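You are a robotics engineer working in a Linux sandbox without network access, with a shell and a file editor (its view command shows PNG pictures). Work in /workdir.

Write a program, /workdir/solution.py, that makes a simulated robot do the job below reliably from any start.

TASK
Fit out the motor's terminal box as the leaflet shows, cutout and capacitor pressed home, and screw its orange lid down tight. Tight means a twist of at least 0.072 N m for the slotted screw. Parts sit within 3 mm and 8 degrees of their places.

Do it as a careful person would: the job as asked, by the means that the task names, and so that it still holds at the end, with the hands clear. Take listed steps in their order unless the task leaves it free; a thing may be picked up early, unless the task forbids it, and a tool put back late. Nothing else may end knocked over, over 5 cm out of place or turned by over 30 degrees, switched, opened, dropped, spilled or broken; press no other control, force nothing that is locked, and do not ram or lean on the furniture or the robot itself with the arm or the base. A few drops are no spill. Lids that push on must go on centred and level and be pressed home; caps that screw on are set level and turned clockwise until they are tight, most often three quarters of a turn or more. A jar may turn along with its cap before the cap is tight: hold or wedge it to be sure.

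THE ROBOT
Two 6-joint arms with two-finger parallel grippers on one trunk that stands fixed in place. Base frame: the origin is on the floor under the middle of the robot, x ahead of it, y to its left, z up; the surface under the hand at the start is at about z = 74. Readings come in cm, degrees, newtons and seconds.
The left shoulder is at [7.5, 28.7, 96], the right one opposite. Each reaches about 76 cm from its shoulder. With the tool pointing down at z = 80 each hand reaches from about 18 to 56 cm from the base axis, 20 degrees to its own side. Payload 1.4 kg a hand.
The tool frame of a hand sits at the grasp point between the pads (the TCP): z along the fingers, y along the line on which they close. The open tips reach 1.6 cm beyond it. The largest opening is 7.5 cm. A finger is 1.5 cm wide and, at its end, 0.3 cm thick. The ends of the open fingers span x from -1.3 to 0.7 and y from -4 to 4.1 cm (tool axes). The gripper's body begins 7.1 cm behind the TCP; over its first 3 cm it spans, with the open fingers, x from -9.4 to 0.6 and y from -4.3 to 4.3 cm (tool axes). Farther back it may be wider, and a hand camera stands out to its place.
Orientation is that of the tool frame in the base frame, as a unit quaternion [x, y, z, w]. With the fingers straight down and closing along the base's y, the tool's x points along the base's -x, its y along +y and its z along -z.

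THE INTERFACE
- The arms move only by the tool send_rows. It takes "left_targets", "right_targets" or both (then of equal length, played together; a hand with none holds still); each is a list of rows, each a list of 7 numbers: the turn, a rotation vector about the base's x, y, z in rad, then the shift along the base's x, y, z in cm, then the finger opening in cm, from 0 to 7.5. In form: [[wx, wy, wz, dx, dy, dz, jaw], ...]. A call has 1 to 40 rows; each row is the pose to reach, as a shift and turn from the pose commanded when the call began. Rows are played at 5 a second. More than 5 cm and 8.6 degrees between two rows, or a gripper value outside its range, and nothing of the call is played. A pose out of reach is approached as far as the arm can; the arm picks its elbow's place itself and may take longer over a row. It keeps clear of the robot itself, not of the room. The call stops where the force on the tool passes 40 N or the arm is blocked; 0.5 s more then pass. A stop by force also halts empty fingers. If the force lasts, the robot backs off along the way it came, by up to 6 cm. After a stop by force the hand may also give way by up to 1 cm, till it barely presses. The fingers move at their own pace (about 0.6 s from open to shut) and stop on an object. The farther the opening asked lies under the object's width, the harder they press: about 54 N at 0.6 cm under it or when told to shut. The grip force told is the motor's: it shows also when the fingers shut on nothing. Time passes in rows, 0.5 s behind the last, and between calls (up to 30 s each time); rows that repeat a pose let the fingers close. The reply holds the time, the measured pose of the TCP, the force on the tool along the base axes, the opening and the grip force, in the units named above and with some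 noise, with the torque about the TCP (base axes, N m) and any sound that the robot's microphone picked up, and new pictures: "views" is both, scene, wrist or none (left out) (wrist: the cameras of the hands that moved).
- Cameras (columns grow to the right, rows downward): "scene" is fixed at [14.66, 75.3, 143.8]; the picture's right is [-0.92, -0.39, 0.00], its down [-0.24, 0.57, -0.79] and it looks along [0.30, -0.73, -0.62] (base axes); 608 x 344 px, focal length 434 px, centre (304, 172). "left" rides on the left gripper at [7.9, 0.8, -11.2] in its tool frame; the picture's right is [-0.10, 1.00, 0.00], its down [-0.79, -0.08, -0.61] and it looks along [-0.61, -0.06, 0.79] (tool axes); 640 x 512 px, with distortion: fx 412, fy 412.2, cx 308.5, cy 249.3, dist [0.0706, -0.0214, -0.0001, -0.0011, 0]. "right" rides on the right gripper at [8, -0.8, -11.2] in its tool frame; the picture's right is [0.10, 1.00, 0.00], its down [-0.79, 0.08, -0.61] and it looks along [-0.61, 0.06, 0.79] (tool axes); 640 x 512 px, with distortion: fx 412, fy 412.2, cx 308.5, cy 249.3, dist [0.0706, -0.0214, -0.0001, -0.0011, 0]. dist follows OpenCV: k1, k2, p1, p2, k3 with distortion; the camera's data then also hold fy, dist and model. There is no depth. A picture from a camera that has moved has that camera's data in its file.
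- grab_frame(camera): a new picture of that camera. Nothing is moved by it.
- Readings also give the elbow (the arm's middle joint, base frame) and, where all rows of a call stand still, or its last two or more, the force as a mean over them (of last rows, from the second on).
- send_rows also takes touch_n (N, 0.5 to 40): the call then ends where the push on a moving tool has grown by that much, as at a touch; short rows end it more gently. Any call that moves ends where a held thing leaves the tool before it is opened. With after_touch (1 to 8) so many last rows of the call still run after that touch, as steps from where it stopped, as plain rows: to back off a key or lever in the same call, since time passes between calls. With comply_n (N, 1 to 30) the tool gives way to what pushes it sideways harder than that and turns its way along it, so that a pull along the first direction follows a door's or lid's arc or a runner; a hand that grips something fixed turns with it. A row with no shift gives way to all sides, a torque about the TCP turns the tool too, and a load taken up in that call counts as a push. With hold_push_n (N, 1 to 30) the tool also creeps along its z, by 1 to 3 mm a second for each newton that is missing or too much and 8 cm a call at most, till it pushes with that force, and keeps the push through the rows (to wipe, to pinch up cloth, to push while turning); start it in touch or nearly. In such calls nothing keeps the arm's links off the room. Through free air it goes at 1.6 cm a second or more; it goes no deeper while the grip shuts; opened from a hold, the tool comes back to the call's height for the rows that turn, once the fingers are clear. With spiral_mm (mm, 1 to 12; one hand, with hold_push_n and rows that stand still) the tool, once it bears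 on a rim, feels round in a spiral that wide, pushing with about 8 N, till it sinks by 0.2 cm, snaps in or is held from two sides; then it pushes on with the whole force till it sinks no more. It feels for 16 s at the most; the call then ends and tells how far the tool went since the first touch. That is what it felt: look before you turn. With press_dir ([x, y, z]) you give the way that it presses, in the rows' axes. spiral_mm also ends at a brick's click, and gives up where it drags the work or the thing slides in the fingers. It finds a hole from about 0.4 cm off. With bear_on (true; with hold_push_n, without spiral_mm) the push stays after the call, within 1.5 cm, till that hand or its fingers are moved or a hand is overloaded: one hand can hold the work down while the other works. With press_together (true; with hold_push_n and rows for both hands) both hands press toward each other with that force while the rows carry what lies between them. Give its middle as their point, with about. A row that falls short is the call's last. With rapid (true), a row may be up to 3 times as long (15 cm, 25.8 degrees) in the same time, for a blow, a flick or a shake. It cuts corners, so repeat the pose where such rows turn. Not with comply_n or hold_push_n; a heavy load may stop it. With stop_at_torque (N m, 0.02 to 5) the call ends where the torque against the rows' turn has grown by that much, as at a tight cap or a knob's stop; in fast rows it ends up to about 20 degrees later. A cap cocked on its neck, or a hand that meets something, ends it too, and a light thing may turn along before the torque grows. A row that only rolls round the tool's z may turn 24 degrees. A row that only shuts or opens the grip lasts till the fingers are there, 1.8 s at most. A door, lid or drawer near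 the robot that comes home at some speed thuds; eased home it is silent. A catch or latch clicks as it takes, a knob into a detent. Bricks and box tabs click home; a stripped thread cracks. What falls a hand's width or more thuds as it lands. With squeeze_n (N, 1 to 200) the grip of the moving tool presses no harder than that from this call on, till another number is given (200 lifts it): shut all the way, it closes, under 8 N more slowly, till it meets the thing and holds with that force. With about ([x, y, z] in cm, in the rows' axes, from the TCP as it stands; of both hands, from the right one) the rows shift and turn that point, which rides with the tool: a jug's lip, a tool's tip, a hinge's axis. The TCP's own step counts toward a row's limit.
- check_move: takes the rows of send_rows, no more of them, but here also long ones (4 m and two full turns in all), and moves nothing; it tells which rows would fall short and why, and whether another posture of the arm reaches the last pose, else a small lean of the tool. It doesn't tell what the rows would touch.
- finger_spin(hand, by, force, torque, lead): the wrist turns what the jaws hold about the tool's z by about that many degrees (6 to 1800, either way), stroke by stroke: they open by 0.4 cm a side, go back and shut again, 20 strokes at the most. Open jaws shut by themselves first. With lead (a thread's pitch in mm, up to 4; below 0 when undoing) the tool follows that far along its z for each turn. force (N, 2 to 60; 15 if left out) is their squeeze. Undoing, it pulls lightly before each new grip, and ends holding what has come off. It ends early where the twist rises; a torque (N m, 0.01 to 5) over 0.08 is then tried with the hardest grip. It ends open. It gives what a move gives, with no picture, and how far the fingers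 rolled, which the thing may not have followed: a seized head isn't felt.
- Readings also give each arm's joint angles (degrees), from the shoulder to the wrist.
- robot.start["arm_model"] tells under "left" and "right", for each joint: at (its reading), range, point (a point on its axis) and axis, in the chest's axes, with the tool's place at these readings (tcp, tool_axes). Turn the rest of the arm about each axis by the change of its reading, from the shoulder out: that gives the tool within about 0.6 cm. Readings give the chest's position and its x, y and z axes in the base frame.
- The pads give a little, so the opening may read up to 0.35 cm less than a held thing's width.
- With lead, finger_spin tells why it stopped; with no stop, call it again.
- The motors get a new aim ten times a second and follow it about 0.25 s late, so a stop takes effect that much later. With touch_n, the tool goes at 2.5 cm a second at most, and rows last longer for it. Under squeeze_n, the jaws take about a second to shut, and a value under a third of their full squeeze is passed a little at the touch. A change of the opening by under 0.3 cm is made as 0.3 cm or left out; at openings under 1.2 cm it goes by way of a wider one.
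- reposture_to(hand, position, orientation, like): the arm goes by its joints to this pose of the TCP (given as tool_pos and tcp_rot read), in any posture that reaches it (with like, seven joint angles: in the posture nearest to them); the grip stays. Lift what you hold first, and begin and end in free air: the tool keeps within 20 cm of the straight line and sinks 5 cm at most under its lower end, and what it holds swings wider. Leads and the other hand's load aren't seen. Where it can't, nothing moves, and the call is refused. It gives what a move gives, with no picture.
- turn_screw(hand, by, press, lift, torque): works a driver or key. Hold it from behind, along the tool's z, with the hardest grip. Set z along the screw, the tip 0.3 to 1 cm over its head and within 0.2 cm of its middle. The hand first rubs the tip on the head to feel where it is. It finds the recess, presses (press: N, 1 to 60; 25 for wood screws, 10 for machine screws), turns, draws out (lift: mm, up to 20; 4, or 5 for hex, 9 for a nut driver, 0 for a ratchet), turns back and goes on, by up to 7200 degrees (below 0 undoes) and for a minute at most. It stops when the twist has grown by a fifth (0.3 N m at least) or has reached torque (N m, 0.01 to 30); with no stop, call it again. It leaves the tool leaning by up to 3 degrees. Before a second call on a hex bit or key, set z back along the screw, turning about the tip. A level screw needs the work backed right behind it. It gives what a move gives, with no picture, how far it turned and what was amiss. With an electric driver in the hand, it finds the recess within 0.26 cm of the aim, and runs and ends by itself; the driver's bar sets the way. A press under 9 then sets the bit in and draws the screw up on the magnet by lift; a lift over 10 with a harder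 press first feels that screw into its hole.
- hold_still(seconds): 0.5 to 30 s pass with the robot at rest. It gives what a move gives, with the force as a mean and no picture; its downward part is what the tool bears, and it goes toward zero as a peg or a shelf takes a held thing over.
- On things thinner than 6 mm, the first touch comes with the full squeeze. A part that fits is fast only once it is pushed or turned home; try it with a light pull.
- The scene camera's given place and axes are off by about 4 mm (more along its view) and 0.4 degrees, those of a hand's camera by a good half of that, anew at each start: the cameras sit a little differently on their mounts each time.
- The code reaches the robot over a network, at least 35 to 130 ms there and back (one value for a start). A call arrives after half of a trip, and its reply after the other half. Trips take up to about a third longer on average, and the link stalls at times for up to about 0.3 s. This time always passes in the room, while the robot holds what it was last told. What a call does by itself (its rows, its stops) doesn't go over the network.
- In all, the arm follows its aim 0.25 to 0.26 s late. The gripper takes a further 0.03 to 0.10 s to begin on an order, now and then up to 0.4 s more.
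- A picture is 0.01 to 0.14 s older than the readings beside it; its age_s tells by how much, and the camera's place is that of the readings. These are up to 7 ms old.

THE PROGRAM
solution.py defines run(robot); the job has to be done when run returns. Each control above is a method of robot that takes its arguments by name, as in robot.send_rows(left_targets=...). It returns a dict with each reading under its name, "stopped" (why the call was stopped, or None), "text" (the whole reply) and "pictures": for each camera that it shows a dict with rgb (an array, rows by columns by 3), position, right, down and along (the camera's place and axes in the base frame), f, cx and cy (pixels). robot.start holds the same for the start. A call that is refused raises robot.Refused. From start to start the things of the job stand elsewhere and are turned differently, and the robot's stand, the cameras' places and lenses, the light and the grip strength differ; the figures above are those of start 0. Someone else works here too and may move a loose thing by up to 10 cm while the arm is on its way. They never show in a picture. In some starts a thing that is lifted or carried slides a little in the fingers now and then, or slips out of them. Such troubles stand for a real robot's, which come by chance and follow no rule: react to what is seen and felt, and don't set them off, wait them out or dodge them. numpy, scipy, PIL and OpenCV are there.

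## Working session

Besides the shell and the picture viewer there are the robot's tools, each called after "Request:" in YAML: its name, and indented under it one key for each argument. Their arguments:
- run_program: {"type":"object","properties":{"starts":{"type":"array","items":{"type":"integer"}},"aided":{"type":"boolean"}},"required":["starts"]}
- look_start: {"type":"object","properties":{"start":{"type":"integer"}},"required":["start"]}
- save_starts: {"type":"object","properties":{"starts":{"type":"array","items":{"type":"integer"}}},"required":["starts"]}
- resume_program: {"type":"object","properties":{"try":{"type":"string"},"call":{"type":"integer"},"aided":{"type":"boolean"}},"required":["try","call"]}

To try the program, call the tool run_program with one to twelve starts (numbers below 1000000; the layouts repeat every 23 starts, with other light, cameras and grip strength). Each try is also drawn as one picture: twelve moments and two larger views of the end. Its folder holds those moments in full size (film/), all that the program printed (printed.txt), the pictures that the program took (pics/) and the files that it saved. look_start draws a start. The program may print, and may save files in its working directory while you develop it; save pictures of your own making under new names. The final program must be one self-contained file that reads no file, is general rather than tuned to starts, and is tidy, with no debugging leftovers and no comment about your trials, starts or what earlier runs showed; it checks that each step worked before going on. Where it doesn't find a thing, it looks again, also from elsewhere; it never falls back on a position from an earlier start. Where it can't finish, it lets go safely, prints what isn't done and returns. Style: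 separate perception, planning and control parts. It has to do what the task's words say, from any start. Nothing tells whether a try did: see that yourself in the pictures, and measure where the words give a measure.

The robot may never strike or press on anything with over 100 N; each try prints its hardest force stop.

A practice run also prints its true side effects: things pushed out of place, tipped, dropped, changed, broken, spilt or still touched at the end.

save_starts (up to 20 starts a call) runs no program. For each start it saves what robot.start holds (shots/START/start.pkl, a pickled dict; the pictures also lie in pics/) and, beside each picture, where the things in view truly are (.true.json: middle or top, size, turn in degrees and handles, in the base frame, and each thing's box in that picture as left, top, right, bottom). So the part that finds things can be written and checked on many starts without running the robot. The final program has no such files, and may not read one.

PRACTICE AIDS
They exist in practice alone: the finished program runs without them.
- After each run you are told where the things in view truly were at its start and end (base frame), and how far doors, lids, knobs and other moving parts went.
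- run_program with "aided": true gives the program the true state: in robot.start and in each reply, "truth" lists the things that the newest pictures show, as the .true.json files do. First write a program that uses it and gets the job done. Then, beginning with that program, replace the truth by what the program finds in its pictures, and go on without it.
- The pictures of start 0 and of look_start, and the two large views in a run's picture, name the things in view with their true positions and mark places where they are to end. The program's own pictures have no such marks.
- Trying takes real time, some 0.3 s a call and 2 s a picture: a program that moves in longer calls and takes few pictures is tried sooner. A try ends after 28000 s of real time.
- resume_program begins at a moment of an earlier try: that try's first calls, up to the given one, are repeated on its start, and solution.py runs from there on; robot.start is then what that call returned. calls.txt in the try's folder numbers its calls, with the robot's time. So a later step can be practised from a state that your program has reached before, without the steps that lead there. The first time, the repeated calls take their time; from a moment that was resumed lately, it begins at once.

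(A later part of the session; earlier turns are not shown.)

```bash
cd /workdir; cat dev/short.py; cat src/37_bench.py | sed -n 1,444p
```

```text
from full import *
def few(self, degrees):
    self.site.sight(); self.commands = self.site.pose @ self.tools
    for _ in range(4): self.stroke()
    return True
Driver.tighten=few
_hh=lib.head_height
lib.head_height=lambda *a:(_hh(*a),0.0)[1]
Spy.cap=2700


# ======================================================================================
# Perception: the bench's wood, what stands on it, and which part lies where.
# ======================================================================================

TALLEST, PERCHED = 27, TABLE_Z + 0.85
LEAFLET_WIDTH, LEAFLET_SLOPE = 42, 1.9


def hues(image):
    """How warm, how green and how bright each pixel is. The cameras flatten a bright red, which is made up for."""
    red, green, blue = np.moveaxis(image, -1, 0)
    total = red + blue + 4
    greenness = (2 * green - red - blue) / total - 0.06 * ramp(red, 150, 240)
    return np.stack([(red - blue) / total, greenness, (red + green + blue) / 3 + 1], -1)


def wood_colour(views, box):
    """The bench's warmth and greenness in these pictures, taken from a ring around the motor."""
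    ring = np.vstack([circle(*box[:2, 3], TABLE_Z, radius, 90)[:, :3] for radius in (11, 15, 19)])
    seen = [hues(view.lookup(view.image, view.project(ring[in_sight(view, view.pose, ring, box)]))) for view in views]
    return np.median(np.vstack(seen), 0)[:2]


def ramp(values, low, high):
    return np.clip((values - low) / (high - low), 0, 1).astype(np.float32)


def convex_outline(mask, share):
    """The convex hull of those pieces of a mask that have at least this share of the largest one's size."""
    _, labels, stats, _ = cv2.connectedComponentsWithStats(mask.astype(np.uint8))
    sizes = stats[:, cv2.CC_STAT_AREA] * (np.arange(len(stats)) > 0)
    hull = np.zeros(mask.shape, np.uint8)
    if sizes.max() > 0:
        fill_hull(hull, np.argwhere((sizes >= share * sizes.max())[labels])[:, ::-1])
    return hull > 0


class Tones:
    """A picture against the wood around each pixel: its warmth, its light, and maps of grey, brass, orange and
    wood. Orange may be paled by glare."""

    def __init__(self, view):
        warm, green, light = np.moveaxis(hues(view.image), -1, 0)
        warm = warm / view.wood[0]
        alike = (np.abs(green - view.wood[1]) < 0.04) & (warm > 0.55) & (warm < 1.25) & ~view.blind
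        typical = alike & (np.abs(warm - 1) < 0.12)
        level = np.median(light[typical]) if typical.sum() > 500 else np.median(light)
        weight = grown(alike & (light < 2.2 * level) & (light > 0.3 * level), -2).astype(np.float32)

        def blurred(image):
            small = cv2.resize(image.astype(np.float32), None, fx=0.125, fy=0.125, interpolation=cv2.INTER_AREA)
            return cv2.resize(cv2.GaussianBlur(small, (0, 0), 2.5), image.shape[::-1])

        share = blurred(weight) + 0.01
        self.warm = (warm * share / (blurred(weight * warm) + 0.01)).astype(np.float32)
        self.light = (light * share / (blurred(weight * light) + 0.01 * level)).astype(np.float32)
        seam = 2 * int(0.08 * view.focal[0] / max(view.pose[2, 3] - TABLE_Z, 10) + 0.6) + 1
        seamless = cv2.morphologyEx(self.light, cv2.MORPH_CLOSE, np.ones((seam, seam)))
        self.grey = np.maximum(ramp(self.warm, 0.9, 0.5) * ramp(self.warm, -1.6, -1.0), ramp(seamless, 0.47, 0.27))
        self.brass = ramp(self.warm, 1.1, 1.35) * ramp(self.light, 0.35, 0.6)
        glare = ramp(view.image[..., 0], 235, 250) * ramp(warm, 0.35, 0.55) * (~alike | (self.light > 1.15))
        self.orange = np.maximum(redness(view), 0.8 * glare)
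        wood = alike & (np.abs(self.warm - 1) < 0.22) & (self.light > 0.4) & (self.light < 1.6)
        self.wood = cv2.medianBlur(wood.astype(np.uint8), 5) > 0
        self.beyond = ~grown(convex_outline(self.wood, 0.15), -2)


@functools.lru_cache(maxsize=6)
def tones(view):
    return Tones(view)


class Clutter:
    """A map of the bench: where bare wood was seen, and how high unknown things may stand everywhere else."""

    def __init__(self, box, radius=62):
        self.steps = np.stack(np.meshgrid(*[np.arange(-radius, radius + 1)] * 2, 0, indexing="ij"), -1)[:, :, 0]
        self.pose, self.extent = shift(*box[:2, 3], TABLE_Z), np.array([radius, radius, TALLEST])
        self.cells = apply(self.pose, self.steps)
        self.free = np.zeros((TALLEST, *self.cells.shape[:2]), bool)
        self.bare, self.leaflet, self.slack = self.free[0].copy(), None, 0.0
        self.explained = {MOTOR: self.footprint(MOTOR, box, 3), PLATFORM: self.footprint(PLATFORM, np.eye(4), 1)}

    @property
    def known(self):
        """The places of the things that are known by themselves, and therefore left off the map."""
        return np.any(list(self.explained.values()), 0)

    def carve(self, view):
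        """Marks the places as free beyond which the picture shows wood."""
        inner = cv2.distanceTransform(np.pad(tones(view).wood, 1).astype(np.uint8), cv2.DIST_L2, 3)[1:-1, 1:-1]
        for level, free in enumerate(self.free):
            wanted = ~free & ~self.bare
            local = apply(inverse(view.pose), self.cells[wanted] + level * Z)
            pixels, depth = view.lens(local), local[:, 2]
            room = view.lookup(inner, pixels) * view.inside(pixels) * depth / view.focal[0]
            free[wanted] = (room > 0.25 + 0.012 * depth) & (depth > 3) & (depth < 75)
            self.bare = self.free[0].copy()

    def footprint(self, shape, pose, margin=2):
        mask = np.zeros(self.bare.shape, np.uint8)
        fill_hull(mask, (apply(pose, shape.points) - self.cells[0, 0])[:, 1::-1])
        return grown(mask, margin)

    def find_leaflet(self):
        """The pose of the leaflet's straight foot, which has bare wood before it and none behind; or None."""
        empty = (grown(grown(self.bare, 1), -1) | self.known | ~self.top).astype(np.float32)
        kernel = np.repeat(np.r_[[0.5] * 2, [-1.0] * 6][:, None], LEAFLET_WIDTH - 3, 1) / (LEAFLET_WIDTH - 3)
        middle, options = len(empty) // 2, [(0.5, None)]
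        for turn in rz(heading(self.pose[:2, 3]) + np.arange(-60, 60, 1.5)):
            turned = ndimage.map_coordinates(empty, np.moveaxis(self.steps @ turn.T + middle, -1, 0)[:2], order=1, cval=1)
            score = cv2.filter2D(turned, -1, kernel, anchor=(kernel.shape[1] // 2, 2))
            _, merit, _, (aside, back) = cv2.minMaxLoc(score[middle + 8 : middle + 40, middle - 30 : middle + 30])
            options.append((merit, self.pose @ frame(turn) @ shift(back + 8, aside - 30)))
        return max(options, key=first)[1]

    def past_leaflet(self, places):
        """How far places are behind the leaflet's foot, and how far beyond its ends."""
        back, aside, _ = np.moveaxis(apply(inverse(self.leaflet), places), -1, 0)
        return back, np.abs(aside) - LEAFLET_WIDTH / 2

    def rebuild(self):
        """Works out the bench's outline and the distances to the clutter. A thin shaft may have been carved
        away, so whatever is not low counts up to where a long stretch was seen to be free. Clutter that reaches
        into the margin around a part counts as low there."""
        self.top = convex_outline(grown(grown(self.bare, -1), 1), 1.0)
        stretches = np.array([self.free[level : level + 8].all(0) for level in range(TALLEST - 8)])
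        low, high = (np.where(free.any(0), free.argmax(0), TALLEST) for free in (self.free, stretches))
        height = np.where(grown(self.top, -1) & ~self.known, np.where(low > 5, high, low), 0)
        margin = self.known & ~grown(self.known, -2) & ~self.explained[MOTOR] & (low > 3) & (low < 9)
        height[margin & ndimage.binary_dilation(height > 2, iterations=2, mask=margin)] = 2
        tall = grown(grown(height > 13, -1), 2)
        height = np.where(tall, TALLEST, np.where(height > 1, np.clip(np.where(height > 13, low, height) - 2, 2, 11), 0))
        self.leaflet = self.find_leaflet() if self.leaflet is None else self.leaflet
        if self.leaflet is not None:
            back, beside = self.past_leaflet(self.cells)
            card = np.clip(LEAFLET_SLOPE * (back + 1.5), 2, TALLEST)
            height = np.where((back > -2) & (beside < 3), np.minimum(height, card), height)
            height = np.where((back > 0) & (back < 20) & (beside < 0), card, height)
        self.field = ndimage.distance_transform_edt(np.arange(TALLEST + 12) >= height[..., None]).astype(np.float32)

    def distance(self, points):
        return ndimage.map_coordinates(self.field, (points - self.cells[0, 0]).T, order=1, mode="nearest") + self.slack

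    def cell(self, places):
        return tuple(np.clip(np.round(places - self.cells[0, 0])[..., :2], 0, len(self.bare) - 1).astype(int).T)

    def on_top(self, place):
        """Whether a place is on the open part of the bench."""
        back, beside = (0, 0) if self.leaflet is None else self.past_leaflet(place[None])
        return grown(self.top, 2)[self.cell(place)] and not (back > 1 and beside < 2)

    def inland(self, places):
        """How far places are from the bench's edge."""
        return ndimage.distance_transform_edt(self.top)[self.cell(places)]

    def bare_around(self, places, radius):
        return grown(grown(grown(self.bare, 1), -1) | (self.known & self.top), -radius)[self.cell(places)]


class Spot:
    """A patch in one picture that might be a part: its place on the bench and its area in square cm."""

    def __init__(self, view, place, area, clearness):
        self.view, self.place, self.area, self.clearness = view, place, area, clearness


def off_bench(view, box):
    """The pixels that show the hand, the motor or what is beyond the bench."""
    ahead = apply(inverse(view.pose), [box[:3, 3] - 7 * Z])[0, 2] > 0
    return view.blind | tones(view).beyond | (view.paint(MOTOR, box, 4) & ahead)


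def find_spots(view, box):
    """The grey or orange patches of a picture that have wood around them."""
    tone, hidden, spots = tones(view), off_bench(view, box), []
    for region, level, areas in ((tone.grey, 0.6, (0.25, 30)), (tone.orange, 1.5, (35, 260))):
        count, labels, stats, centres = cv2.connectedComponentsWithStats(((region > 0.5) & ~hidden).astype(np.uint8))
        places = view.on_level(centres, TABLE_Z + level)
        distances = np.linalg.norm(places - view.pose[:3, 3], axis=1)
        depths = np.maximum(apply(inverse(view.pose), places)[:, 2], 1)
        area = stats[:, cv2.CC_STAT_AREA] * depths**3 / distances / view.focal.prod()
        for label in np.flatnonzero((area > areas[0]) & (area < areas[1]) & (distances < 65)):
            width = int(0.5 * view.focal[0] / distances[label]) + 1
            patch = np.pad(labels == label, 2 * width)
            ring = grown(patch, 2 * width) & ~grown(patch, width)
            seen = np.pad(~hidden, 2 * width)[ring]
            wood = np.pad(tone.wood & ~hidden, 2 * width)[ring]
            if label and seen.mean() > 0.3 and wood.sum() > 0.5 * seen.sum():
                spots.append(Spot(view, places[label], area[label], wood.mean() * wood.sum() / seen.sum() * 30 / (15 + distances[label])))
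    return spots


def group_spots(spots):
    """Lists of the spots that show one and the same thing, the clearest first."""
    groups = []
    for spot in sorted(spots, key=lambda s: -s.clearness):
        apart = [np.linalg.norm((g[0].place - spot.place)[:2]) - 0.45 * np.sqrt(g[0].area) for g in groups]
        apart = [a + 9 * ((g[0].area > 32) != (spot.area > 32)) for a, g in zip(apart, groups)]
        if apart and min(apart) < 1.1:
            groups[int(np.argmin(apart))].append(spot)
        else:
            groups.append([spot])
    return groups


def marks_score(view, part, pose):
    """How well the picture's colours agree with the part's white, black and brass faces, from -1 to 1."""
    if not part.marks:
        return 1.0 if part is LID else 0.6
    points, normals, colours = (np.array(column) for column in zip(*part.marks))
    eye = (inverse(pose) @ view.pose)[:3, 3]
    facing = np.sum(unit(eye - points) * normals, 1)
    pixels = view.project(points, pose)
    weight = np.clip(2.5 * facing - 0.8, 0, 1) * view.sees(pixels) * ~part.shape.hides(points, eye, 0.06)
    around = pixels[:, None] + np.vstack([np.zeros(2), CORNERS]) * 0.1 * view.focal[0] / np.linalg.norm(eye)
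    light = ramp(sample(tones(view).light, around).max(1), 0.75, 1.15)
    warm = ramp(sample(tones(view).warm, around).max(1), 0.45, 0.8)
    brass = sample(tones(view).brass, around).max(1)
    shades = {"white": light * (1 - warm), "black": (1 - light) * (1 - brass), "brass": np.maximum(brass, light * warm)}
    agree = np.select([colours == name for name in shades], list(shades.values()))
    return np.sum(weight * (2 * agree - 1)) / (weight.sum() + 0.5)


def part_region(view, part):
    if part is LID:
        return tones(view).orange
    return np.maximum(tones(view).grey, tones(view).brass) if part is CUTOUT else tones(view).grey


def rough_matches(view, part, poses, reach, hidden):
    """A score for each pose of a resting part, and the pose moved by up to reach cm to where it matches best."""
    vote = np.where(hidden, 0, 2 * part_region(view, part) - 1).astype(np.float32)
    pixels = int(reach * view.focal[0] / np.linalg.norm(poses[0][:3, 3] - view.pose[:3, 3])) + 1
    matches = [cover_score(view, part.shape, pose, vote, pixels) for pose in poses]
    return np.array([score + 0.25 * marks_score(view, part, pose) for score, pose in matches]), [m[1] for m in matches]


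def refine_resting(view, part, pose, hidden):
    """The exact fit of a resting part from a rough pose."""
    prior = turned_belief(pose[:3, :3], (0.5, 0.5, 15), (1, 1, 0.2))
    fit = fit_shape(view, part.shape, pose, prior, (6, 4, 3), part_region(view, part), hidden)
    return fit_shape(view, part.shape, fit.pose, prior, (3, 2, 2), None, hidden, pose)


class Thing:
    """A part as it lies on the bench; the lead is that of its score over any other way to lie."""

    def __init__(self, part, rest, pose, score=1.0, lead=1.0):
        self.part, self.rest, self.score, self.lead = part, rest, score, lead
        self.pose = part.resting(rest, pose[:3, 3], heading((pose @ inverse(part.rests[rest]))[:3, 0]))

    def on_box(self):
        return self.pose[2, 3] > RIM_Z - BOX_HEIGHT

    def shows_as(self, spot):
        near = np.linalg.norm((spot.place - self.pose[:3, 3])[:2]) < 1.6 + self.part.radius / 3
        return near and self.part.areas[0] < spot.area < self.part.areas[1]


def wood_around(view, part, pose, hidden):
    """The share of bare wood in a ring around a part's outline."""
    scale = view.focal[0] / np.linalg.norm(pose[:3, 3] - view.pose[:3, 3])
    ring = view.paint(part.shape, pose, int(0.8 * scale)) & ~view.paint(part.shape, pose, int(0.35 * scale)) & ~hidden
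    return tones(view).wood[ring].sum() / (ring.sum() + 1.0)


def recognise(spots, part, box):
    """The part's best match to some spots of one thing, judged by all of them and fitted to the first."""
    ways = [(rest, yaw) for rest in range(len(part.rests)) for yaw in range(0, part.yaw_range(rest), 12)]
    scores, matches = np.array([-0.04 * (rest > 0) for rest, _ in ways]), []
    for spot in spots:
        place = spot.view.on_level(spot.view.project([spot.place]), part.rests[0][2, 3])[0]
        hidden = off_bench(spot.view, box)
        poses = [part.resting(rest, place, yaw) for rest, yaw in ways]
        score, moved = rough_matches(spot.view, part, poses, 0.3 + part.radius / 3, hidden)
        scores += spot.clearness * score / sum(s.clearness for s in spots)
        matches.append((moved, hidden))
    best = int(scores.argmax())
    rest, yaw = ways[best]
    rivals = [s for s, (r, y) in zip(scores, ways) if r != rest or abs(wrap(y - yaw, part.yaw_range(r))) > 40]
    pose = refine_resting(spots[0].view, part, matches[0][0][best], matches[0][1]).pose
    alone = ramp(wood_around(spots[0].view, part, pose, matches[0][1]), 0.1, 0.5)
    return Thing(part, rest, pose, alone * scores[best], scores[best] - max(rivals))


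def assign(groups, wanted, box):
    """The things that these groups of spots most likely are, as many of the wanted parts as can be found."""
    groups = [group for group in groups if group[0].clearness > 0.17]
    merit, things = np.zeros((len(groups), len(wanted))), {}
    for row, group in enumerate(groups):
        support = min(1.0, 2 * sum(spot.clearness for spot in group)) ** 0.5
        for part in set(wanted):
            if part.areas[0] < group[0].area < part.areas[1]:
                things[row, part] = recognise(group[:4], part, box)
                merit[row, [w is part for w in wanted]] = max(support * things[row, part].score - 0.45, 0)
    return [things[row, wanted[k]] for row, k in zip(*linear_sum_assignment(-merit)) if merit[row, k] > 0]


def stands_out(view, part, pose):
    """How much a part's outline sets off its colour from the surroundings, and how sharp it is; each up to 1."""
    inner, outer = view.paint(part.shape, pose), view.paint(part.shape, pose, 5)
    inside, ring = (part_region(view, part)[mask & ~view.blind] for mask in (inner, outer & ~inner))
    pixels, normals = pixels_and_normals(view, silhouette(view, part.shape, pose), pose)
    sharp = ramp(find_edges(view.image, pixels, normals, 1.5)[1], 4, 30)[view.sees(pixels)]
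    return inside.sum() / (len(inside) + 9) - ring.sum() / (len(ring) + 1), sharp.sum() / (len(sharp) + 4)


def refit_resting(view, part, pose, prior, reach):
    """The best of several fits of a part near a pose on the bench, by its edges or by its colour; None if none
    matches. Bare metal may show only one of the two."""
    shifted = best_shift(view, part.shape, pose, reach)
    shifted[:3, 3] = view.on_level(view.project(shifted[None, :3, 3]), pose[2, 3])[0]
    covering = rough_matches(view, part, [pose], reach, view.blind)[1][0]
    fits = [fit_shape(view, part.shape, start, prior, (5, 3, 2, 2), anchor=pose) for start in (pose, shifted, covering)]
    if part is SCREW:
        fits.append(fit_shape(view, part.shape, covering, prior, (4, 3, 2), part_region(view, part), anchor=pose))
    scores = [fit.share / 2 + sum(stands_out(view, part, fit.pose)) - 0.2 if part is SCREW else fit.share for fit in fits]
    return fits[int(np.argmax(scores))].pose if max(scores) > 0.55 else None


def find_again(view, thing):
    """The exact pose of a thing in a close picture that should show it; None if it is not there."""
    prior = turned_belief(thing.pose[:3, :3], (0.5, 0.5, 8), (0.6, 0.6, 0.4))
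    seen = refit_resting(view, thing.part, thing.pose, prior, 1.4)
    if seen is None or angle_between(seen, thing.pose) > 15:
        return None
    return frame(Thing(thing.part, thing.rest, seen).pose[:3, :3], seen[:3, 3])


def mask_out(view, things):
    """Makes a picture blind to those of the things that it shows, lest they merge with what lies against them."""
    for thing in things:
        place = apply(inverse(view.pose), thing.pose[None, :3, 3])
        if 0 < place[0, 2] < 50 and view.sees(view.lens(place))[0]:
            pose = find_again(view, thing)
            view.blind = view.blind if pose is None else view.blind | view.paint(thing.part.shape, pose, 2)
    return view


def find_at_fingertips(view, thing):
    """The pose of a thing on the bench in a picture taken with the fingertips resting on that. Where it doesn't
    stand out, it is taken to be on the line of sight to where it was last seen."""
    level = lowest_point(view.tool, view.opening)
    height = thing.part.rests[thing.rest][2, 3] + (level - 0.055 - TABLE_Z if level < PERCHED else 0.1)
    start = frame(thing.pose[:3, :3], view.on_level(view.project(thing.pose[None, :3, 3]), height)[0])
    seen = refit_resting(view, thing.part, start, turned_belief(start[:3, :3], (0.3, 0.3, 4), (0.4, 0.4, 0.005)), 1.2)
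    return start if seen is None else seen


@functools.lru_cache(maxsize=2)
def bare_metal(view):
    return np.minimum(tones(view).grey, 1 - redness(view))


def fit_screw(view, shape, start, prior, reaches, **options):
    """The fit of a screw or of its head, whose share also counts how much of the head shows bare metal."""
    fit = fit_shape(view, shape, start, prior, reaches, **options)
    head = view.paint(HEAD, fit.pose) & ~view.blind
    fit.share = (fit.share + min(bare_metal(view)[head].sum() / (0.7 * head.sum() + 1), 1)) / 2
    return fit


def find_seated(view, part, pose, screens):
    """The pose of a part that should be at a pose, if the picture shows it there or close by; else None."""
    fitter = fit_screw if part is SCREW else fit_shape
    starts = [pose, best_shift(view, part.shape, pose, 0.8, screens)]
    fits = [fitter(view, part.shape, s, belief(4, 0.3), (5, 3, 2, 2), anchor=pose, screens=screens) for s in starts]
    fit = max(fits, key=lambda f: f.share)
    return fit.pose if fit.share > 0.55 else None


def walls_in_view(view, box):
    """The long wall and the end wall that a picture shows well. At a glancing angle their edges merge."""
    eye = (inverse(box) @ view.pose)[:3, 3]
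    return np.sign(eye[:2]) * (np.abs(eye[:2]) - (BOX_X, BOX_Y) > 0.3 * eye[2])


def track_box(view, shape, known, prior, screens, wide):
    """The fit of the open or closed box near a known pose. Long edges can hold a fit that is off along them, so
    it is also tried from beside; a poor one, or a wide search, from farther off and turned."""

    def best_from(starts):
        return max((fit_shape(view, shape, s, prior, (7, 5, 3, 2, 2), screens=screens) for s in starts), key=lambda f: f.share)

    fit = best_from([known, best_shift(view, shape, known, 1.2, screens)])
    if fit.share < 0.88:
        beside = best_from(fit.pose @ shift(*step * way) for step in (-0.7, -0.35, 0.35, 0.7) for way in (X, Y))
        fit = beside if beside.share > fit.share + 0.03 else fit
    if fit.share < (0.8 if wide else 0.7):
        turns, reach = (np.arange(-30, 31, 3), 11) if wide else (np.arange(-7.5, 8, 2.5), 2)
        pushed = best_from(best_shift(view, shape, known @ frame(rz(turn)), reach, screens) for turn in turns)
        fit = pushed if pushed.share > max(fit.share + 0.12, 0.66) and pushed.count > 60 else fit
    return fit


def lid_on_box(view, box):
    """The lid's pose in the box's frame, from a picture that shows a wall under it; None if it shows none."""
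    starts = [best_shift(view, LID.shape, box @ frame(tilt), 1.2) for tilt in (np.eye(3), rx(3), rx(-3), ry(3), ry(-3))]
    lid = max((fit_shape(view, LID.shape, s, belief(3, 0.7), (8, 5, 3, 2, 2)) for s in starts), key=lambda f: f.share)
    under, screens = frame(box[:3, :3], lid.pose[:3, 3]), [(LID.shape, lid.pose)]
    starts = [under, best_shift(view, WALLS, under, 0.8, screens)]
    fits = [fit_shape(view, WALLS, s, belief(0.6, (0.15, 0.4, 0.3)), (5, 3, 2, 2), anchor=under, screens=screens) for s in starts]
    walls = max(fits, key=lambda f: f.share)
    clear = min(lid.share, walls.share) > 0.78 and walls.information[4, 4] > 0.03**-2
    return inverse(walls.pose) @ lid.pose if clear else None


def head_height(view, hole, screens):
    """How high a screw's head stands over its hole; None if the picture shows none."""
    prior = belief(0.3, (0.05, 0.05, 0.2))
    fits = [fit_screw(view, HEAD, hole @ shift(z=z), prior, (4, 3, 2, 2), screens=screens) for z in (0.0, 0.2, 0.4, 0.6)]
    fit = max(fits, key=lambda f: f.share)
    return (inverse(hole) @ fit.pose)[2, 3] if fit.share > 0.7 else None


def fit_held_screw(view, grip, along_sight, screens):
    """A screw is too small for its distance or its lean to be measured: it is only moved across the line of sight."""
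    prior = turned_belief(along_sight.T @ grip[:3, :3], (0.5, 0.03, 0.5), (0.15, 0.04, 0.01))
    starts = [view.tool @ shift(*along_sight @ (x, 0, 0)) @ grip for x in (0, -0.25, 0.25, -0.5, 0.5, -0.75, 0.75)]
    starts += [fit_shape(view, SCREW.shape, s, prior, (5, 3, 2), bare_metal(view), screens=screens).pose for s in starts[:3]]
    fits = [fit_screw(view, SCREW.shape, start, prior, (3, 2, 2), screens=screens) for start in starts]
    most, known = max(fit.count for fit in fits) + 1, starts[0][:3, 3]
    return max(fits, key=lambda fit: fit.share + 0.4 * fit.count / most - 0.4 * np.linalg.norm(fit.pose[:3, 3] - known))


def fit_held(view, part, grip, screens=()):
    """The fit of a part in the fingers. Where it no longer matches the known grip, it has slid or turned. Its size
    in the picture tells how far away it is."""
    along_sight = ry(heading((grip - inverse(view.tool) @ view.pose)[[2, 0], 3]))
    if part is SCREW:
        return fit_held_screw(view, grip, along_sight, screens)
    prior = turned_belief(along_sight.T @ grip[:3, :3], 0.5, (0.15, 0.04, 0.15))
    fits = [fit_shape(view, part.shape, view.tool @ grip, prior, (4, 3, 2, 2), screens=screens)]
    if fits[0].share < 0.8:
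        prior = turned_belief(along_sight.T @ grip[:3, :3], (1.5, 8, 1.5), (0.3, 0.04, 0.3))
        slides = [along_sight @ (x, 0, z) for x in (-0.4, 0, 0.4) for z in ((0, 0.4, 0.8) if part is LID else (0,))]
        slides += [-drop * view.tool[2, :3] * (1, 0, 1) for drop in (0.5, 1.0, 1.5, 2.0) if drop < part.radius / 2]
        turned = [frame(ry(turn)) @ shift(z=-1) @ grip for turn in ((-30, -15, 15, 30) if part is LID else (-15, 15))]
        for start in [shift(*slide) @ grip for slide in slides] + [shift(z=1) @ t for t in turned]:
            fits.append(fit_shape(view, part.shape, view.tool @ start, prior, (10, 7, 4, 3, 2, 2), screens=screens))
    return max(fits, key=lambda fit: fit.share + 0.1 * (fit is fits[0]))
```

```bash
cd /workdir; sed -n 160,200p runs/085_start167/log.txt | cut -c1-220; ls runs/085_start167 | head -100 | tr '\n' ' '; cat dev/full.py
```

```text
  tips [ 1.18 -0.09  0.26]
  tips [ 1.57 -0.23 -0.12]
  tips [ 0.24 -0.02  2.24]
  tips [ 0.62 -0.1   0.85]
[475 t=904] TROUBLE the fingers did not close on the screw as they should
Trying again: the fingers did not close on the screw as they should.
[481 t=916] PLAN screw [65.2  -5.25] rest 0 score 0.58 right stop [34.4 -0.1] lean -45 cost 7.6 ASKEW tilt 2 yaw 0 o 2.5 true ([65.0, -5.3, 74.3], 80, -74.0)
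 again [-0.05  0.2   0.33  0.34]
  tips [0.88 0.12 0.62]
  tips [ 1.62  0.01 -0.13]
  tips [1.16 0.03 0.35]
  tips [ 0.52 -0.03  2.44]
  tips [ 1.35 -0.1   0.14]
  tips [0.6  0.13 1.94]
  tips [1.05 0.01 0.46]
[500 t=974] TROUBLE the fingers do not get around the screw
Trying again: the fingers do not get around the screw.
[506 t=987] PLAN screw [65.23 -5.27] rest 0 score 0.58 right stop [34.4 -0.1] lean -45 cost 8.0 ASKEW tilt -1 yaw 4 o 2.5 true ([65.0, -5.3, 74.3], 80, -74.0)
 again [-0.14  0.19  0.45  0.36]
  tips [0.89 0.   0.61]
  tips [ 1.48 -0.12  0.01]
  tips [ 1.51 -0.11 -0.01]
  tips [0.35 0.06 2.32]
  tips [ 1.18 -0.03  0.32]
  tips [ 1.55 -0.11 -0.06]
  tips [ 0.1  -0.01  2.48]
[526 t=1048] TROUBLE the fingers do not get around the screw
Trying again: the fingers do not get around the screw.
[532 t=1061] PLAN screw [65.2  -5.25] rest 0 score 0.58 right stop [34.4 -0.1] lean -45 cost 7.4 ASKEW tilt 4 yaw -3 o 2.5 true ([65.0, -5.3, 74.3], 80, -74.0)
 again [-0.04  0.21  0.39  0.37]
  tips [ 0.97 -0.11  0.61]
  tips [ 1.16 -0.04  0.43]
  tips [ 1.31 -0.15  0.27]
  tips [ 1.62 -0.21 -0.05]
  tips [0.27 0.05 2.44]
  tips [ 1.44 -0.1   0.11]
  tips [ 0.34 -0.15  2.31]
[552 t=1120] TROUBLE the fingers do not get around the screw
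Trying again: the fingers do not get around the screw.
[558 t=1131] PLAN screw [65.26 -5.22] rest 0 score 0.58 right stop [34.4 -0.1] lean -45 cost 7.6 ASKEW tilt 4 yaw -3 o 2.5 true ([65.0, -5.3, 74.3], 80, -74.0)
 again [-0.15  0.23  0.37  0.35]
1003_held.jpg 1020_pre.jpg 1022_tips.jpg 1024_tips.jpg 1028_held.jpg 102_seated.jpg 1031_slotted.jpg 1033_slotted.jpg 1035_slotted.jpg 1037_slotted.jpg 1039_slotted.jpg 1041_slotted.jpg 1043_slotted.jpg 1048_seated.jpg 1085_head.jpg 111_pre.jpg 1128_head.jpg 119_held.jpg 123_cutout.jpg 125_cutout.jpg 127_cutout.jpg 129_cutout.jpg 131_cutout.jpg 146_seated.jpg 157_pre.jpg 165_held.jpg 168_capac.jpg 170_capac.jpg 172_capac.jpg 174_capac.jpg 179_seated.jpg 199_pre.jpg 206_held.jpg 209_grommet.jpg 211_grommet.jpg 213_grommet.jpg 215_grommet.jpg 217_grommet.jpg 226_seated.jpg 233_pre.jpg 239_held.jpg 246_lid.jpg 249_lid.jpg 262_side.jpg 272_pre.jpg 274_tips.jpg 276_tips.jpg 280_held.jpg 284_slotted.jpg 286_slotted.jpg 288_slotted.jpg 290_slotted.jpg 292_slotted.jpg 294_slotted.jpg 296_slotted.jpg 298_slotted.jpg 303_seated.jpg 310_pre.jpg 312_tips.jpg 314_tips.jpg 318_held.jpg 336_pre.jpg 338_tips.jpg 340_tips.jpg 344_held.jpg 348_slotted.jpg 350_slotted.jpg 352_slotted.jpg 354_slotted.jpg 356_slotted.jpg 358_slotted.jpg 360_slotted.jpg 362_slotted.jpg 367_seated.jpg 376_pre.jpg 378_tips.jpg 380_tips.jpg 384_held.jpg 400_pre.jpg 402_tips.jpg 404_tips.jpg 406_tips.jpg 408_tips.jpg 412_trouble.jpg 423_pre.jpg 425_tips.jpg 429_held.jpg 432_slotted.jpg 434_slotted.jpg 436_slotted.jpg 438_slotted.jpg 440_slotted.jpg 442_slotted.jpg 444_slotted.jpg 446_slotted.jpg 451_seated.jpg 459_pre.jpg 461_tips.jpg 463_tips.jpg 465_tips.jpg import builtins, io
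LOG=open('log.txt','w',buffering=1); say=builtins.print
def logprint(*a,**k):
    k.pop('file',None); k.pop('flush',None); say(*a,file=LOG,**k)
from tracer import *
import tracer, harness
for m in (lib,tracer,harness): m.print=logprint
print=logprint
def stamp(): return f'[{S.spy.n} t={S.spy.t:.0f}]'
def near(part,p):
    t=sorted(S.spy.true(KEY[part]),key=lambda t:np.linalg.norm(np.array(t['centre'][:2])-p[:2]))
    return t and (np.round(t[0]['centre'],1).tolist(),t[0]['tilt'],t[0]['yaw'])
after(Hand,'dip',lambda r,h,p,hi,lo:None)
def on_plan(mv,c,th,goals):
    if mv is None: return print(stamp(),'PLAN none',th.part.name,th.pose[:2,3])
    T=th.pose@mv.tool
    if mv.stroke is not None: return print(stamp(),'PLAN RAKE',th.part.name,th.pose[:2,3],mv.hand,f'cost {mv.cost:.1f} slack {c.clutter.slack} lean {lean(T)} stroke',mv.stroke,'tip',apply(T,[TIP_Z*Z])[0],'true',near(th.part,th.pose[:3,3]))
    print(stamp(),'PLAN',th.part.name,th.pose[:2,3],'rest',th.rest,f'score {th.score:.2f}',mv.hand,'final' if mv.final else f'stop {mv.target.pose[:2,3]}',f'lean {lean(T)} cost {mv.cost:.1f}',f'ASKEW tilt {np.degrees(np.arcsin(T[2,1])):.0f} yaw {wrap(heading(T[:3,1])-heading((th.pose@inverse(mv.grip))[:3,1])):.0f} o {mv.opening:.1f}' if mv.askew else '','true',near(th.part,th.pose[:3,3]))
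after(Fitter,'plan',on_plan)
def on_tips(r,v,t):
    print('  tips',None if r is None else apply(inverse(v.tool),[r[:3,3]])[0])
    save_overlay(f'{S.spy.n}_tips',v,[(t.part.shape,t.pose if r is None else r)],t.pose[:3,3],160,3)
after(lib,'find_at_fingertips',on_tips)
after(Fitter,'target',lambda r,c,mv,g:print('  grip change',tw(c.load.grip@inverse(mv.grip))[:3].round(),(c.load.grip-mv.grip)[:3,3],'goal' if r else 'NO GOAL'))
after(Fitter,'centre_capacitor',lambda r,c,s:print(stamp(),'centred'))
after(Fitter,'put_down',lambda r,c,s=None:print(stamp(),'put down',c.loose[-1].pose[:2,3]))
after(Fitter,'press_home',lambda r,c,p,s:print(stamp(),'pressed',r))
after(Workcell,'inspect',lambda r,c,t:r or print(stamp(),'LOST',t.part.name,t.pose[:2,3],near(t.part,t.pose[:3,3])))
after(Workcell,'take_stock',lambda r,c,g,w,*a:print(stamp(),'stock',[(t.part.name[-5:],t.pose[:2,3].round().tolist()) for t in r]))
after(Covering,'set_on',lambda r,A,t:print('  on',tw(inverse(A.site.pose@A.seat)@A.hand.pose@A.load.grip)))
after(Covering,'offset',lambda r,A:print('  lid off',r))
def on_seated(r,v,part,pose,screens):
    print(stamp(),'seated',None if r is None else tw(inverse(pose)@r),truth(part))
    save_overlay(f'{S.spy.n}_seated',v,[(part.shape,pose if r is None else r)],pose[:3,3],200,2)
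after(lib,'find_seated',on_seated)
def on_side(r,v,lid):
    print(stamp(),'lid_on_box',None if r is None else tw(r),truth(LID)); save_overlay(f'{S.spy.n}_side',v,[(LID.shape,lid)]+([(WALLS,lid@inverse(r))] if r is not None else []))
after(lib,'lid_on_box',on_side)
def on_head(r,v,hole,scr):
    print(stamp(),'head',r,truth(SCREW)); save_overlay(f'{S.spy.n}_head',v,[(HEAD,hole@shift(z=r or 0))],hole[:3,3],120,3)
after(lib,'head_height',on_head)
after(Driver,'take_hold',lambda r,d:print(f' {S.spy.n} hold',d.miss(),d.hand.opening,f'{d.site.fit.share:.2f}',end=''))
after(Driver,'stroke',lambda r,d:print(' ->',r,[(t[2],int(t[4])) for t in truth(SCREW)]))
after(lib,'plan_strokes',lambda r,*a:print(stamp(),'STROKES',r and (r[0],5*len(r[1]),lean(r[1][0]))))
after(Hand,'look',lambda v,h:setattr(v,'call',S.spy.n))
REC=open('records.pkl','wb')
def record(name):
    f=getattr(lib,name)
    def g(*a):
        b=io.BytesIO(); Light(b).dump((a,S.spy.truth)); pickle.dump((name,S.spy.n,b.getvalue()),REC); REC.flush()
        return f(*a)
    setattr(lib,name,g)
for _n in ('find_at_fingertips','lid_on_box','find_seated','head_height','find_again','fit_held'): record(_n)
TROUBLES=[]
_init=Trouble.__init__
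def tinit(s,*a):
    _init(s,*a); print(stamp(),'TROUBLE',*a); TROUBLES.append(f'{S.spy.n}:{str(a[0])[:44]}')
    if hasattr(S,'view'): cv2.imwrite(f'{S.spy.n}_trouble.jpg',S.view.rgb[...,::-1])
Trouble.__init__=tinit
def checkpoint(c,spy,name):
    c.truth=[t for t in [*getattr(c,'truth',[]),*spy.all.values()] if name=='survey' or 'motor' in t['name']]
    if name!='survey': c.views=list(c.lenses().values()); c.sightings={}
    dump(c,spy,name)
def run(robot,stop=99):
    try:
        spy,c=revive(robot); out=[]; t0=time.process_time()
        for k,(name,step,needed) in enumerate(c.steps()):
            if k<c.done or k>=stop: continue
            print(stamp(),'=====',name)
            try: step(); out.append(f'{k}:{spy.t:.0f}')
            except Trouble as e:
                out.append(f'FAIL {name}: {e}'); c.withdraw()
                if needed: break
            c.done=k+1; checkpoint(c,spy,'survey' if k==0 else f's{k}')
        c.withdraw()
    except Exception: say(traceback.format_exc(limit=-3))
    say(' '.join(out),f'cpu {time.process_time()-t0:.0f}'); say(len(TROUBLES),TROUBLES[:8]); spy.save()
```

```bash
cd /workdir; sed -n 85,164p runs/085_start167/log.txt | cut -c1-200; ls runs/085_start167 | grep -E "^(4[5-9]|5[0-2])" | tr '\n' ' '
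```

```text
 again [ 0.24 -0.37  0.42  0.22]
  tips [-0.12  0.39  1.51]
  tips [-0.01 -0.04  1.42]
picked screw left w0.88 lean -39/40 cost 9.3 [ 0.04 -0.    1.38] [0.13 0.   1.53] 0.77
  grip change [ 0. -0.  0.] [0.09 0.   0.15] goal
  284 aim [ 0.04  0.   -0.05] off [ 0.02 -0.07  3.35] site 1.00 part 0.88 [0.06 1.48] (-4.2, 5.5, 3.2, 4, -55.0)
  286 aim [ 0.04  0.   -0.05] off [-0.01  0.07  2.37] site 1.00 part 0.93 [0.06 1.49] (-4.3, 5.6, 2.2, 5, -55.0)
  288 aim [ 0.04  0.   -0.05] off [-0.54  0.25  1.94] site 1.00 part 0.90 [0.07 1.49] (-4.8, 5.8, 1.8, 5, -55.0)
  290 aim [ 0.04  0.   -0.05] off [-0.29  0.49  1.41] site 0.97 part 0.87 [0.07 1.49] (-4.4, 6.1, 1.3, 4, -55.0)
  292 aim [ 0.01  0.01 -0.04] off [-0.13 -0.17  2.13] site 0.99 part 0.93 [0.07 1.49] (-4.3, 5.4, 2.0, 4, -55.0)
  294 aim [ 0.01  0.01 -0.04] off [0.06 0.03 1.4 ] site 0.98 part 0.93 [0.06 1.49] (-4.1, 5.6, 1.3, 4, -55.0)
  296 aim [-0.    0.01 -0.03] off [-0.08 -0.05  0.92] site 1.00 part 0.97 [0.06 1.49] (-4.2, 5.5, 0.8, 4, -55.0)
  298 aim [-0.    0.01 -0.03] off [ 0.06 -0.03  0.6 ] site 1.00 part 1.00 [-0.04  1.42] (-4.3, 5.4, 0.5, 1, 26.0)
[303 t=583] seated [ 1.61 -0.51  0.04  0.02  0.02  0.03] [(-4.3, 5.4, 0.4, 0, 26.0)]
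CHECKPOINT s6 call 303 t=582.7
[303 t=583] ===== set screw 2
[307 t=590] PLAN screw [39.64  2.01] rest 0 score 0.72 left stop [34.4 13.9] lean 5 cost 13.4  true ([39.7, 1.9, 74.3], 80, 167.0)
 again [-0.06  0.28  0.01  0.02]
  tips [-0.16 -0.09  1.15]
  tips [-0.35 -0.08  1.13]
picked screw left w0.88 lean 5/5 cost 13.4 [-0.26 -0.    1.26] [-0.34  0.01  1.12] 0.76
  grip change [-0.  0. -0.] [-0.08  0.01 -0.14] goal
[327 t=632] put down [34.45 13.91]
[331 t=637] PLAN screw [34.51 14.12] rest 0 score 1.00 right final lean -39 cost 9.3  true ([35.1, 14.5, 74.3], 80, 5.0)
 again [-0.29 -0.33 -0.    0.15]
  tips [-0.06 -0.01  1.46]
  tips [ 0.09 -0.04  1.34]
picked screw right w0.88 lean -39/40 cost 9.3 [ 0.04 -0.    1.38] [0.13 0.   1.39] 0.76
  grip change [-0. -0. -0.] [0.09 0.   0.01] goal
  348 aim [-0.    0.01 -0.03] off [ 0.02 -0.15  3.43] site 0.96 part 0.95 [0.18 1.42] (-4.2, -5.6, 3.1, 3, -14.0)
  350 aim [-0.    0.01 -0.03] off [ 0.09 -0.05  2.43] site 0.96 part 0.93 [0.17 1.41] (-4.2, -5.5, 2.1, 2, -14.0)
  352 aim [-0.    0.01 -0.03] off [-0.32 -0.56  1.96] site 0.94 part 0.98 [0.18 1.42] (-4.7, -6.0, 1.7, 2, -15.0)
  354 aim [-0.    0.01 -0.03] off [-0.29 -0.13  1.64] site 0.97 part 0.95 [0.09 1.37] (-4.6, -5.6, 1.3, 3, -15.0)
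  356 aim [-0.01 -0.03  0.19] off [ 0.09 -0.12  2.37] site 0.97 part 0.95 [0.17 1.41] (-4.2, -5.5, 2.1, 2, -15.0)
  358 aim [-0.01 -0.03  0.19] off [ 0.04 -0.07  1.1 ] site 0.95 part 1.00 [0.17 1.42] (-4.3, -5.5, 0.8, 2, -15.0)
  360 aim [-0.01 -0.03  0.19] off [ 0.06 -0.09  1.11] site 0.96 part 0.97 [0.17 1.42] (-4.3, -5.5, 0.8, 2, -15.0)
  362 aim [-0.01 -0.03  0.19] off [ 0.09 -0.07  0.72] site 0.96 part 0.97 [0.12 1.38] (-4.2, -5.6, 0.4, 0, -16.0)
[367 t=703] seated [-0.58  0.22  0.2  -0.02 -0.1  -0.03] [(-4.3, 5.4, 0.4, 0, 26.0), (-4.3, -5.5, 0.4, 0, -16.0)]
CHECKPOINT s7 call 367 t=702.9
[367 t=703] ===== set screw 3
[372 t=715] PLAN screw [ 50.03 -38.1 ] rest 0 score 0.71 right stop [34.4  7.9] lean 0 cost 13.4  true ([49.9, -37.8, 74.4], 79, 154.0)
 again [ 0.24  0.22 -0.23  0.14]
  tips [0.11 0.16 1.07]
  tips [ 0.03 -0.1   1.08]
picked screw right w0.88 lean 0/0 cost 13.4 [ 0.06 -0.    1.28] [ 0.01 -0.02  1.02] 0.77
  grip change [ 0.  0. -0.] [-0.05 -0.02 -0.26] goal
[392 t=756] put down [34.4   7.88]
[396 t=761] PLAN screw [34.25  7.84] rest 0 score 1.00 right final lean -39 cost 9.3  true ([34.9, 7.4, 74.3], 80, -82.0)
 again [ 0.43 -0.26 -0.05  0.4 ]
  tips [ 0.09 -0.22  1.35]
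  tips [-0.24  0.03  1.62]
  tips [ 0.08 -0.16  1.35]
  tips [-0.14  0.1   1.53]
[412 t=793] TROUBLE the fingers did not close on the screw as they should
Trying again: the fingers did not close on the screw as they should.
[419 t=805] PLAN screw [34.28  7.9 ] rest 0 score 1.00 right final lean -39 cost 9.3  true ([35.0, 7.4, 74.3], 80, -85.0)
 again [-0.05 -0.32 -0.04  0.41]
  tips [ 0.09 -0.16  1.35]
picked screw right w0.88 lean -39/40 cost 9.3 [ 0.04 -0.    1.38] [ 0.09 -0.01  1.23] 0.74
  grip change [-0.  0. -0.] [ 0.04 -0.01 -0.15] goal
  432 aim [-0.01 -0.03  0.19] off [ 0.07 -0.09  3.02] site 0.98 part 0.94 [0.09 1.23] (4.3, -5.3, 2.2, 5, -5.0)
  434 aim [-0.01 -0.03  0.19] off [ 0.03 -0.03  2.11] site 0.97 part 0.89 [0.09 1.23] (4.2, -5.3, 1.3, 5, -6.0)
  436 aim [-0.01 -0.03  0.19] off [ 0.4  -0.58  2.18] site 0.96 part 1.00 [0.06 1.21] (4.6, -5.8, 1.4, 4, -7.0)
  438 aim [-0.01 -0.03  0.19] off [ 0.62 -0.06  2.07] site 0.98 part 1.00 [0.07 1.22] (4.9, -5.3, 1.3, 3, -7.0)
  440 aim [-0.03 -0.05  0.51] off [-0.03 -0.21  2.6 ] site 0.98 part 0.75 [0.08 1.23] (4.2, -5.4, 1.8, 4, -7.0)
  442 aim [-0.03 -0.05  0.51] off [0.09 0.23 2.11] site 0.99 part 0.97 [0.08 1.23] (4.3, -5.0, 1.3, 3, -7.0)
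  444 aim [-0.03 -0.05  0.62] off [ 0.02 -0.16  1.65] site 0.98 part 0.97 [0.06 1.21] (4.2, -5.4, 0.8, 3, -7.0)
  446 aim [-0.03 -0.05  0.62] off [ 0.09 -0.18  1.25] site 0.96 part 1.00 [0.03 1.19] (4.3, -5.5, 0.4, 0, -13.0)
[451 t=858] seated [-1.53  1.06  0.13 -0.1  -0.1  -0.  ] [(-4.3, 5.4, 0.4, 0, 26.0), (-4.3, -5.5, 0.4, 0, -16.0), (4.3, -5.5, 0.4, 0, -16.0)]
CHECKPOINT s8 call 451 t=857.7
[451 t=858] ===== set screw 4
[455 t=863] PLAN screw [65.02 -4.97] rest 0 score 0.58 right stop [34.4  7.9] lean -45 cost 30.6  true ([65.0, -5.3, 74.4], 79, -126.0)
 again [-0.47  0.16 -0.01  0.13]
  tips [0.75 0.11 0.7 ]
  tips [ 0.72 -0.41  0.74]
  tips [ 1.18 -0.09  0.26]
  tips [ 1.57 -0.23 -0.12]
  tips [ 0.24 -0.02  2.24]
  tips [ 0.62 -0.1   0.85]
[475 t=904] TROUBLE the fingers did not close on the screw as they should
451_seated.jpg 459_pre.jpg 461_tips.jpg 463_tips.jpg 465_tips.jpg 467_tips.jpg 469_tips.jpg 471_tips.jpg 475_trouble.jpg 485_pre.jpg 487_tips.jpg 489_tips.jpg 491_tips.jpg 493_tips.jpg 496_tips.jpg 498_tips.jpg 500_tips.jpg 500_trouble.jpg 510_pre.jpg 512_tips.jpg 514_tips.jpg 516_tips.jpg 518_tips.jpg 521_tips.jpg 523_tips.jpg 525_tips.jpg 526_trouble.jpg 
```

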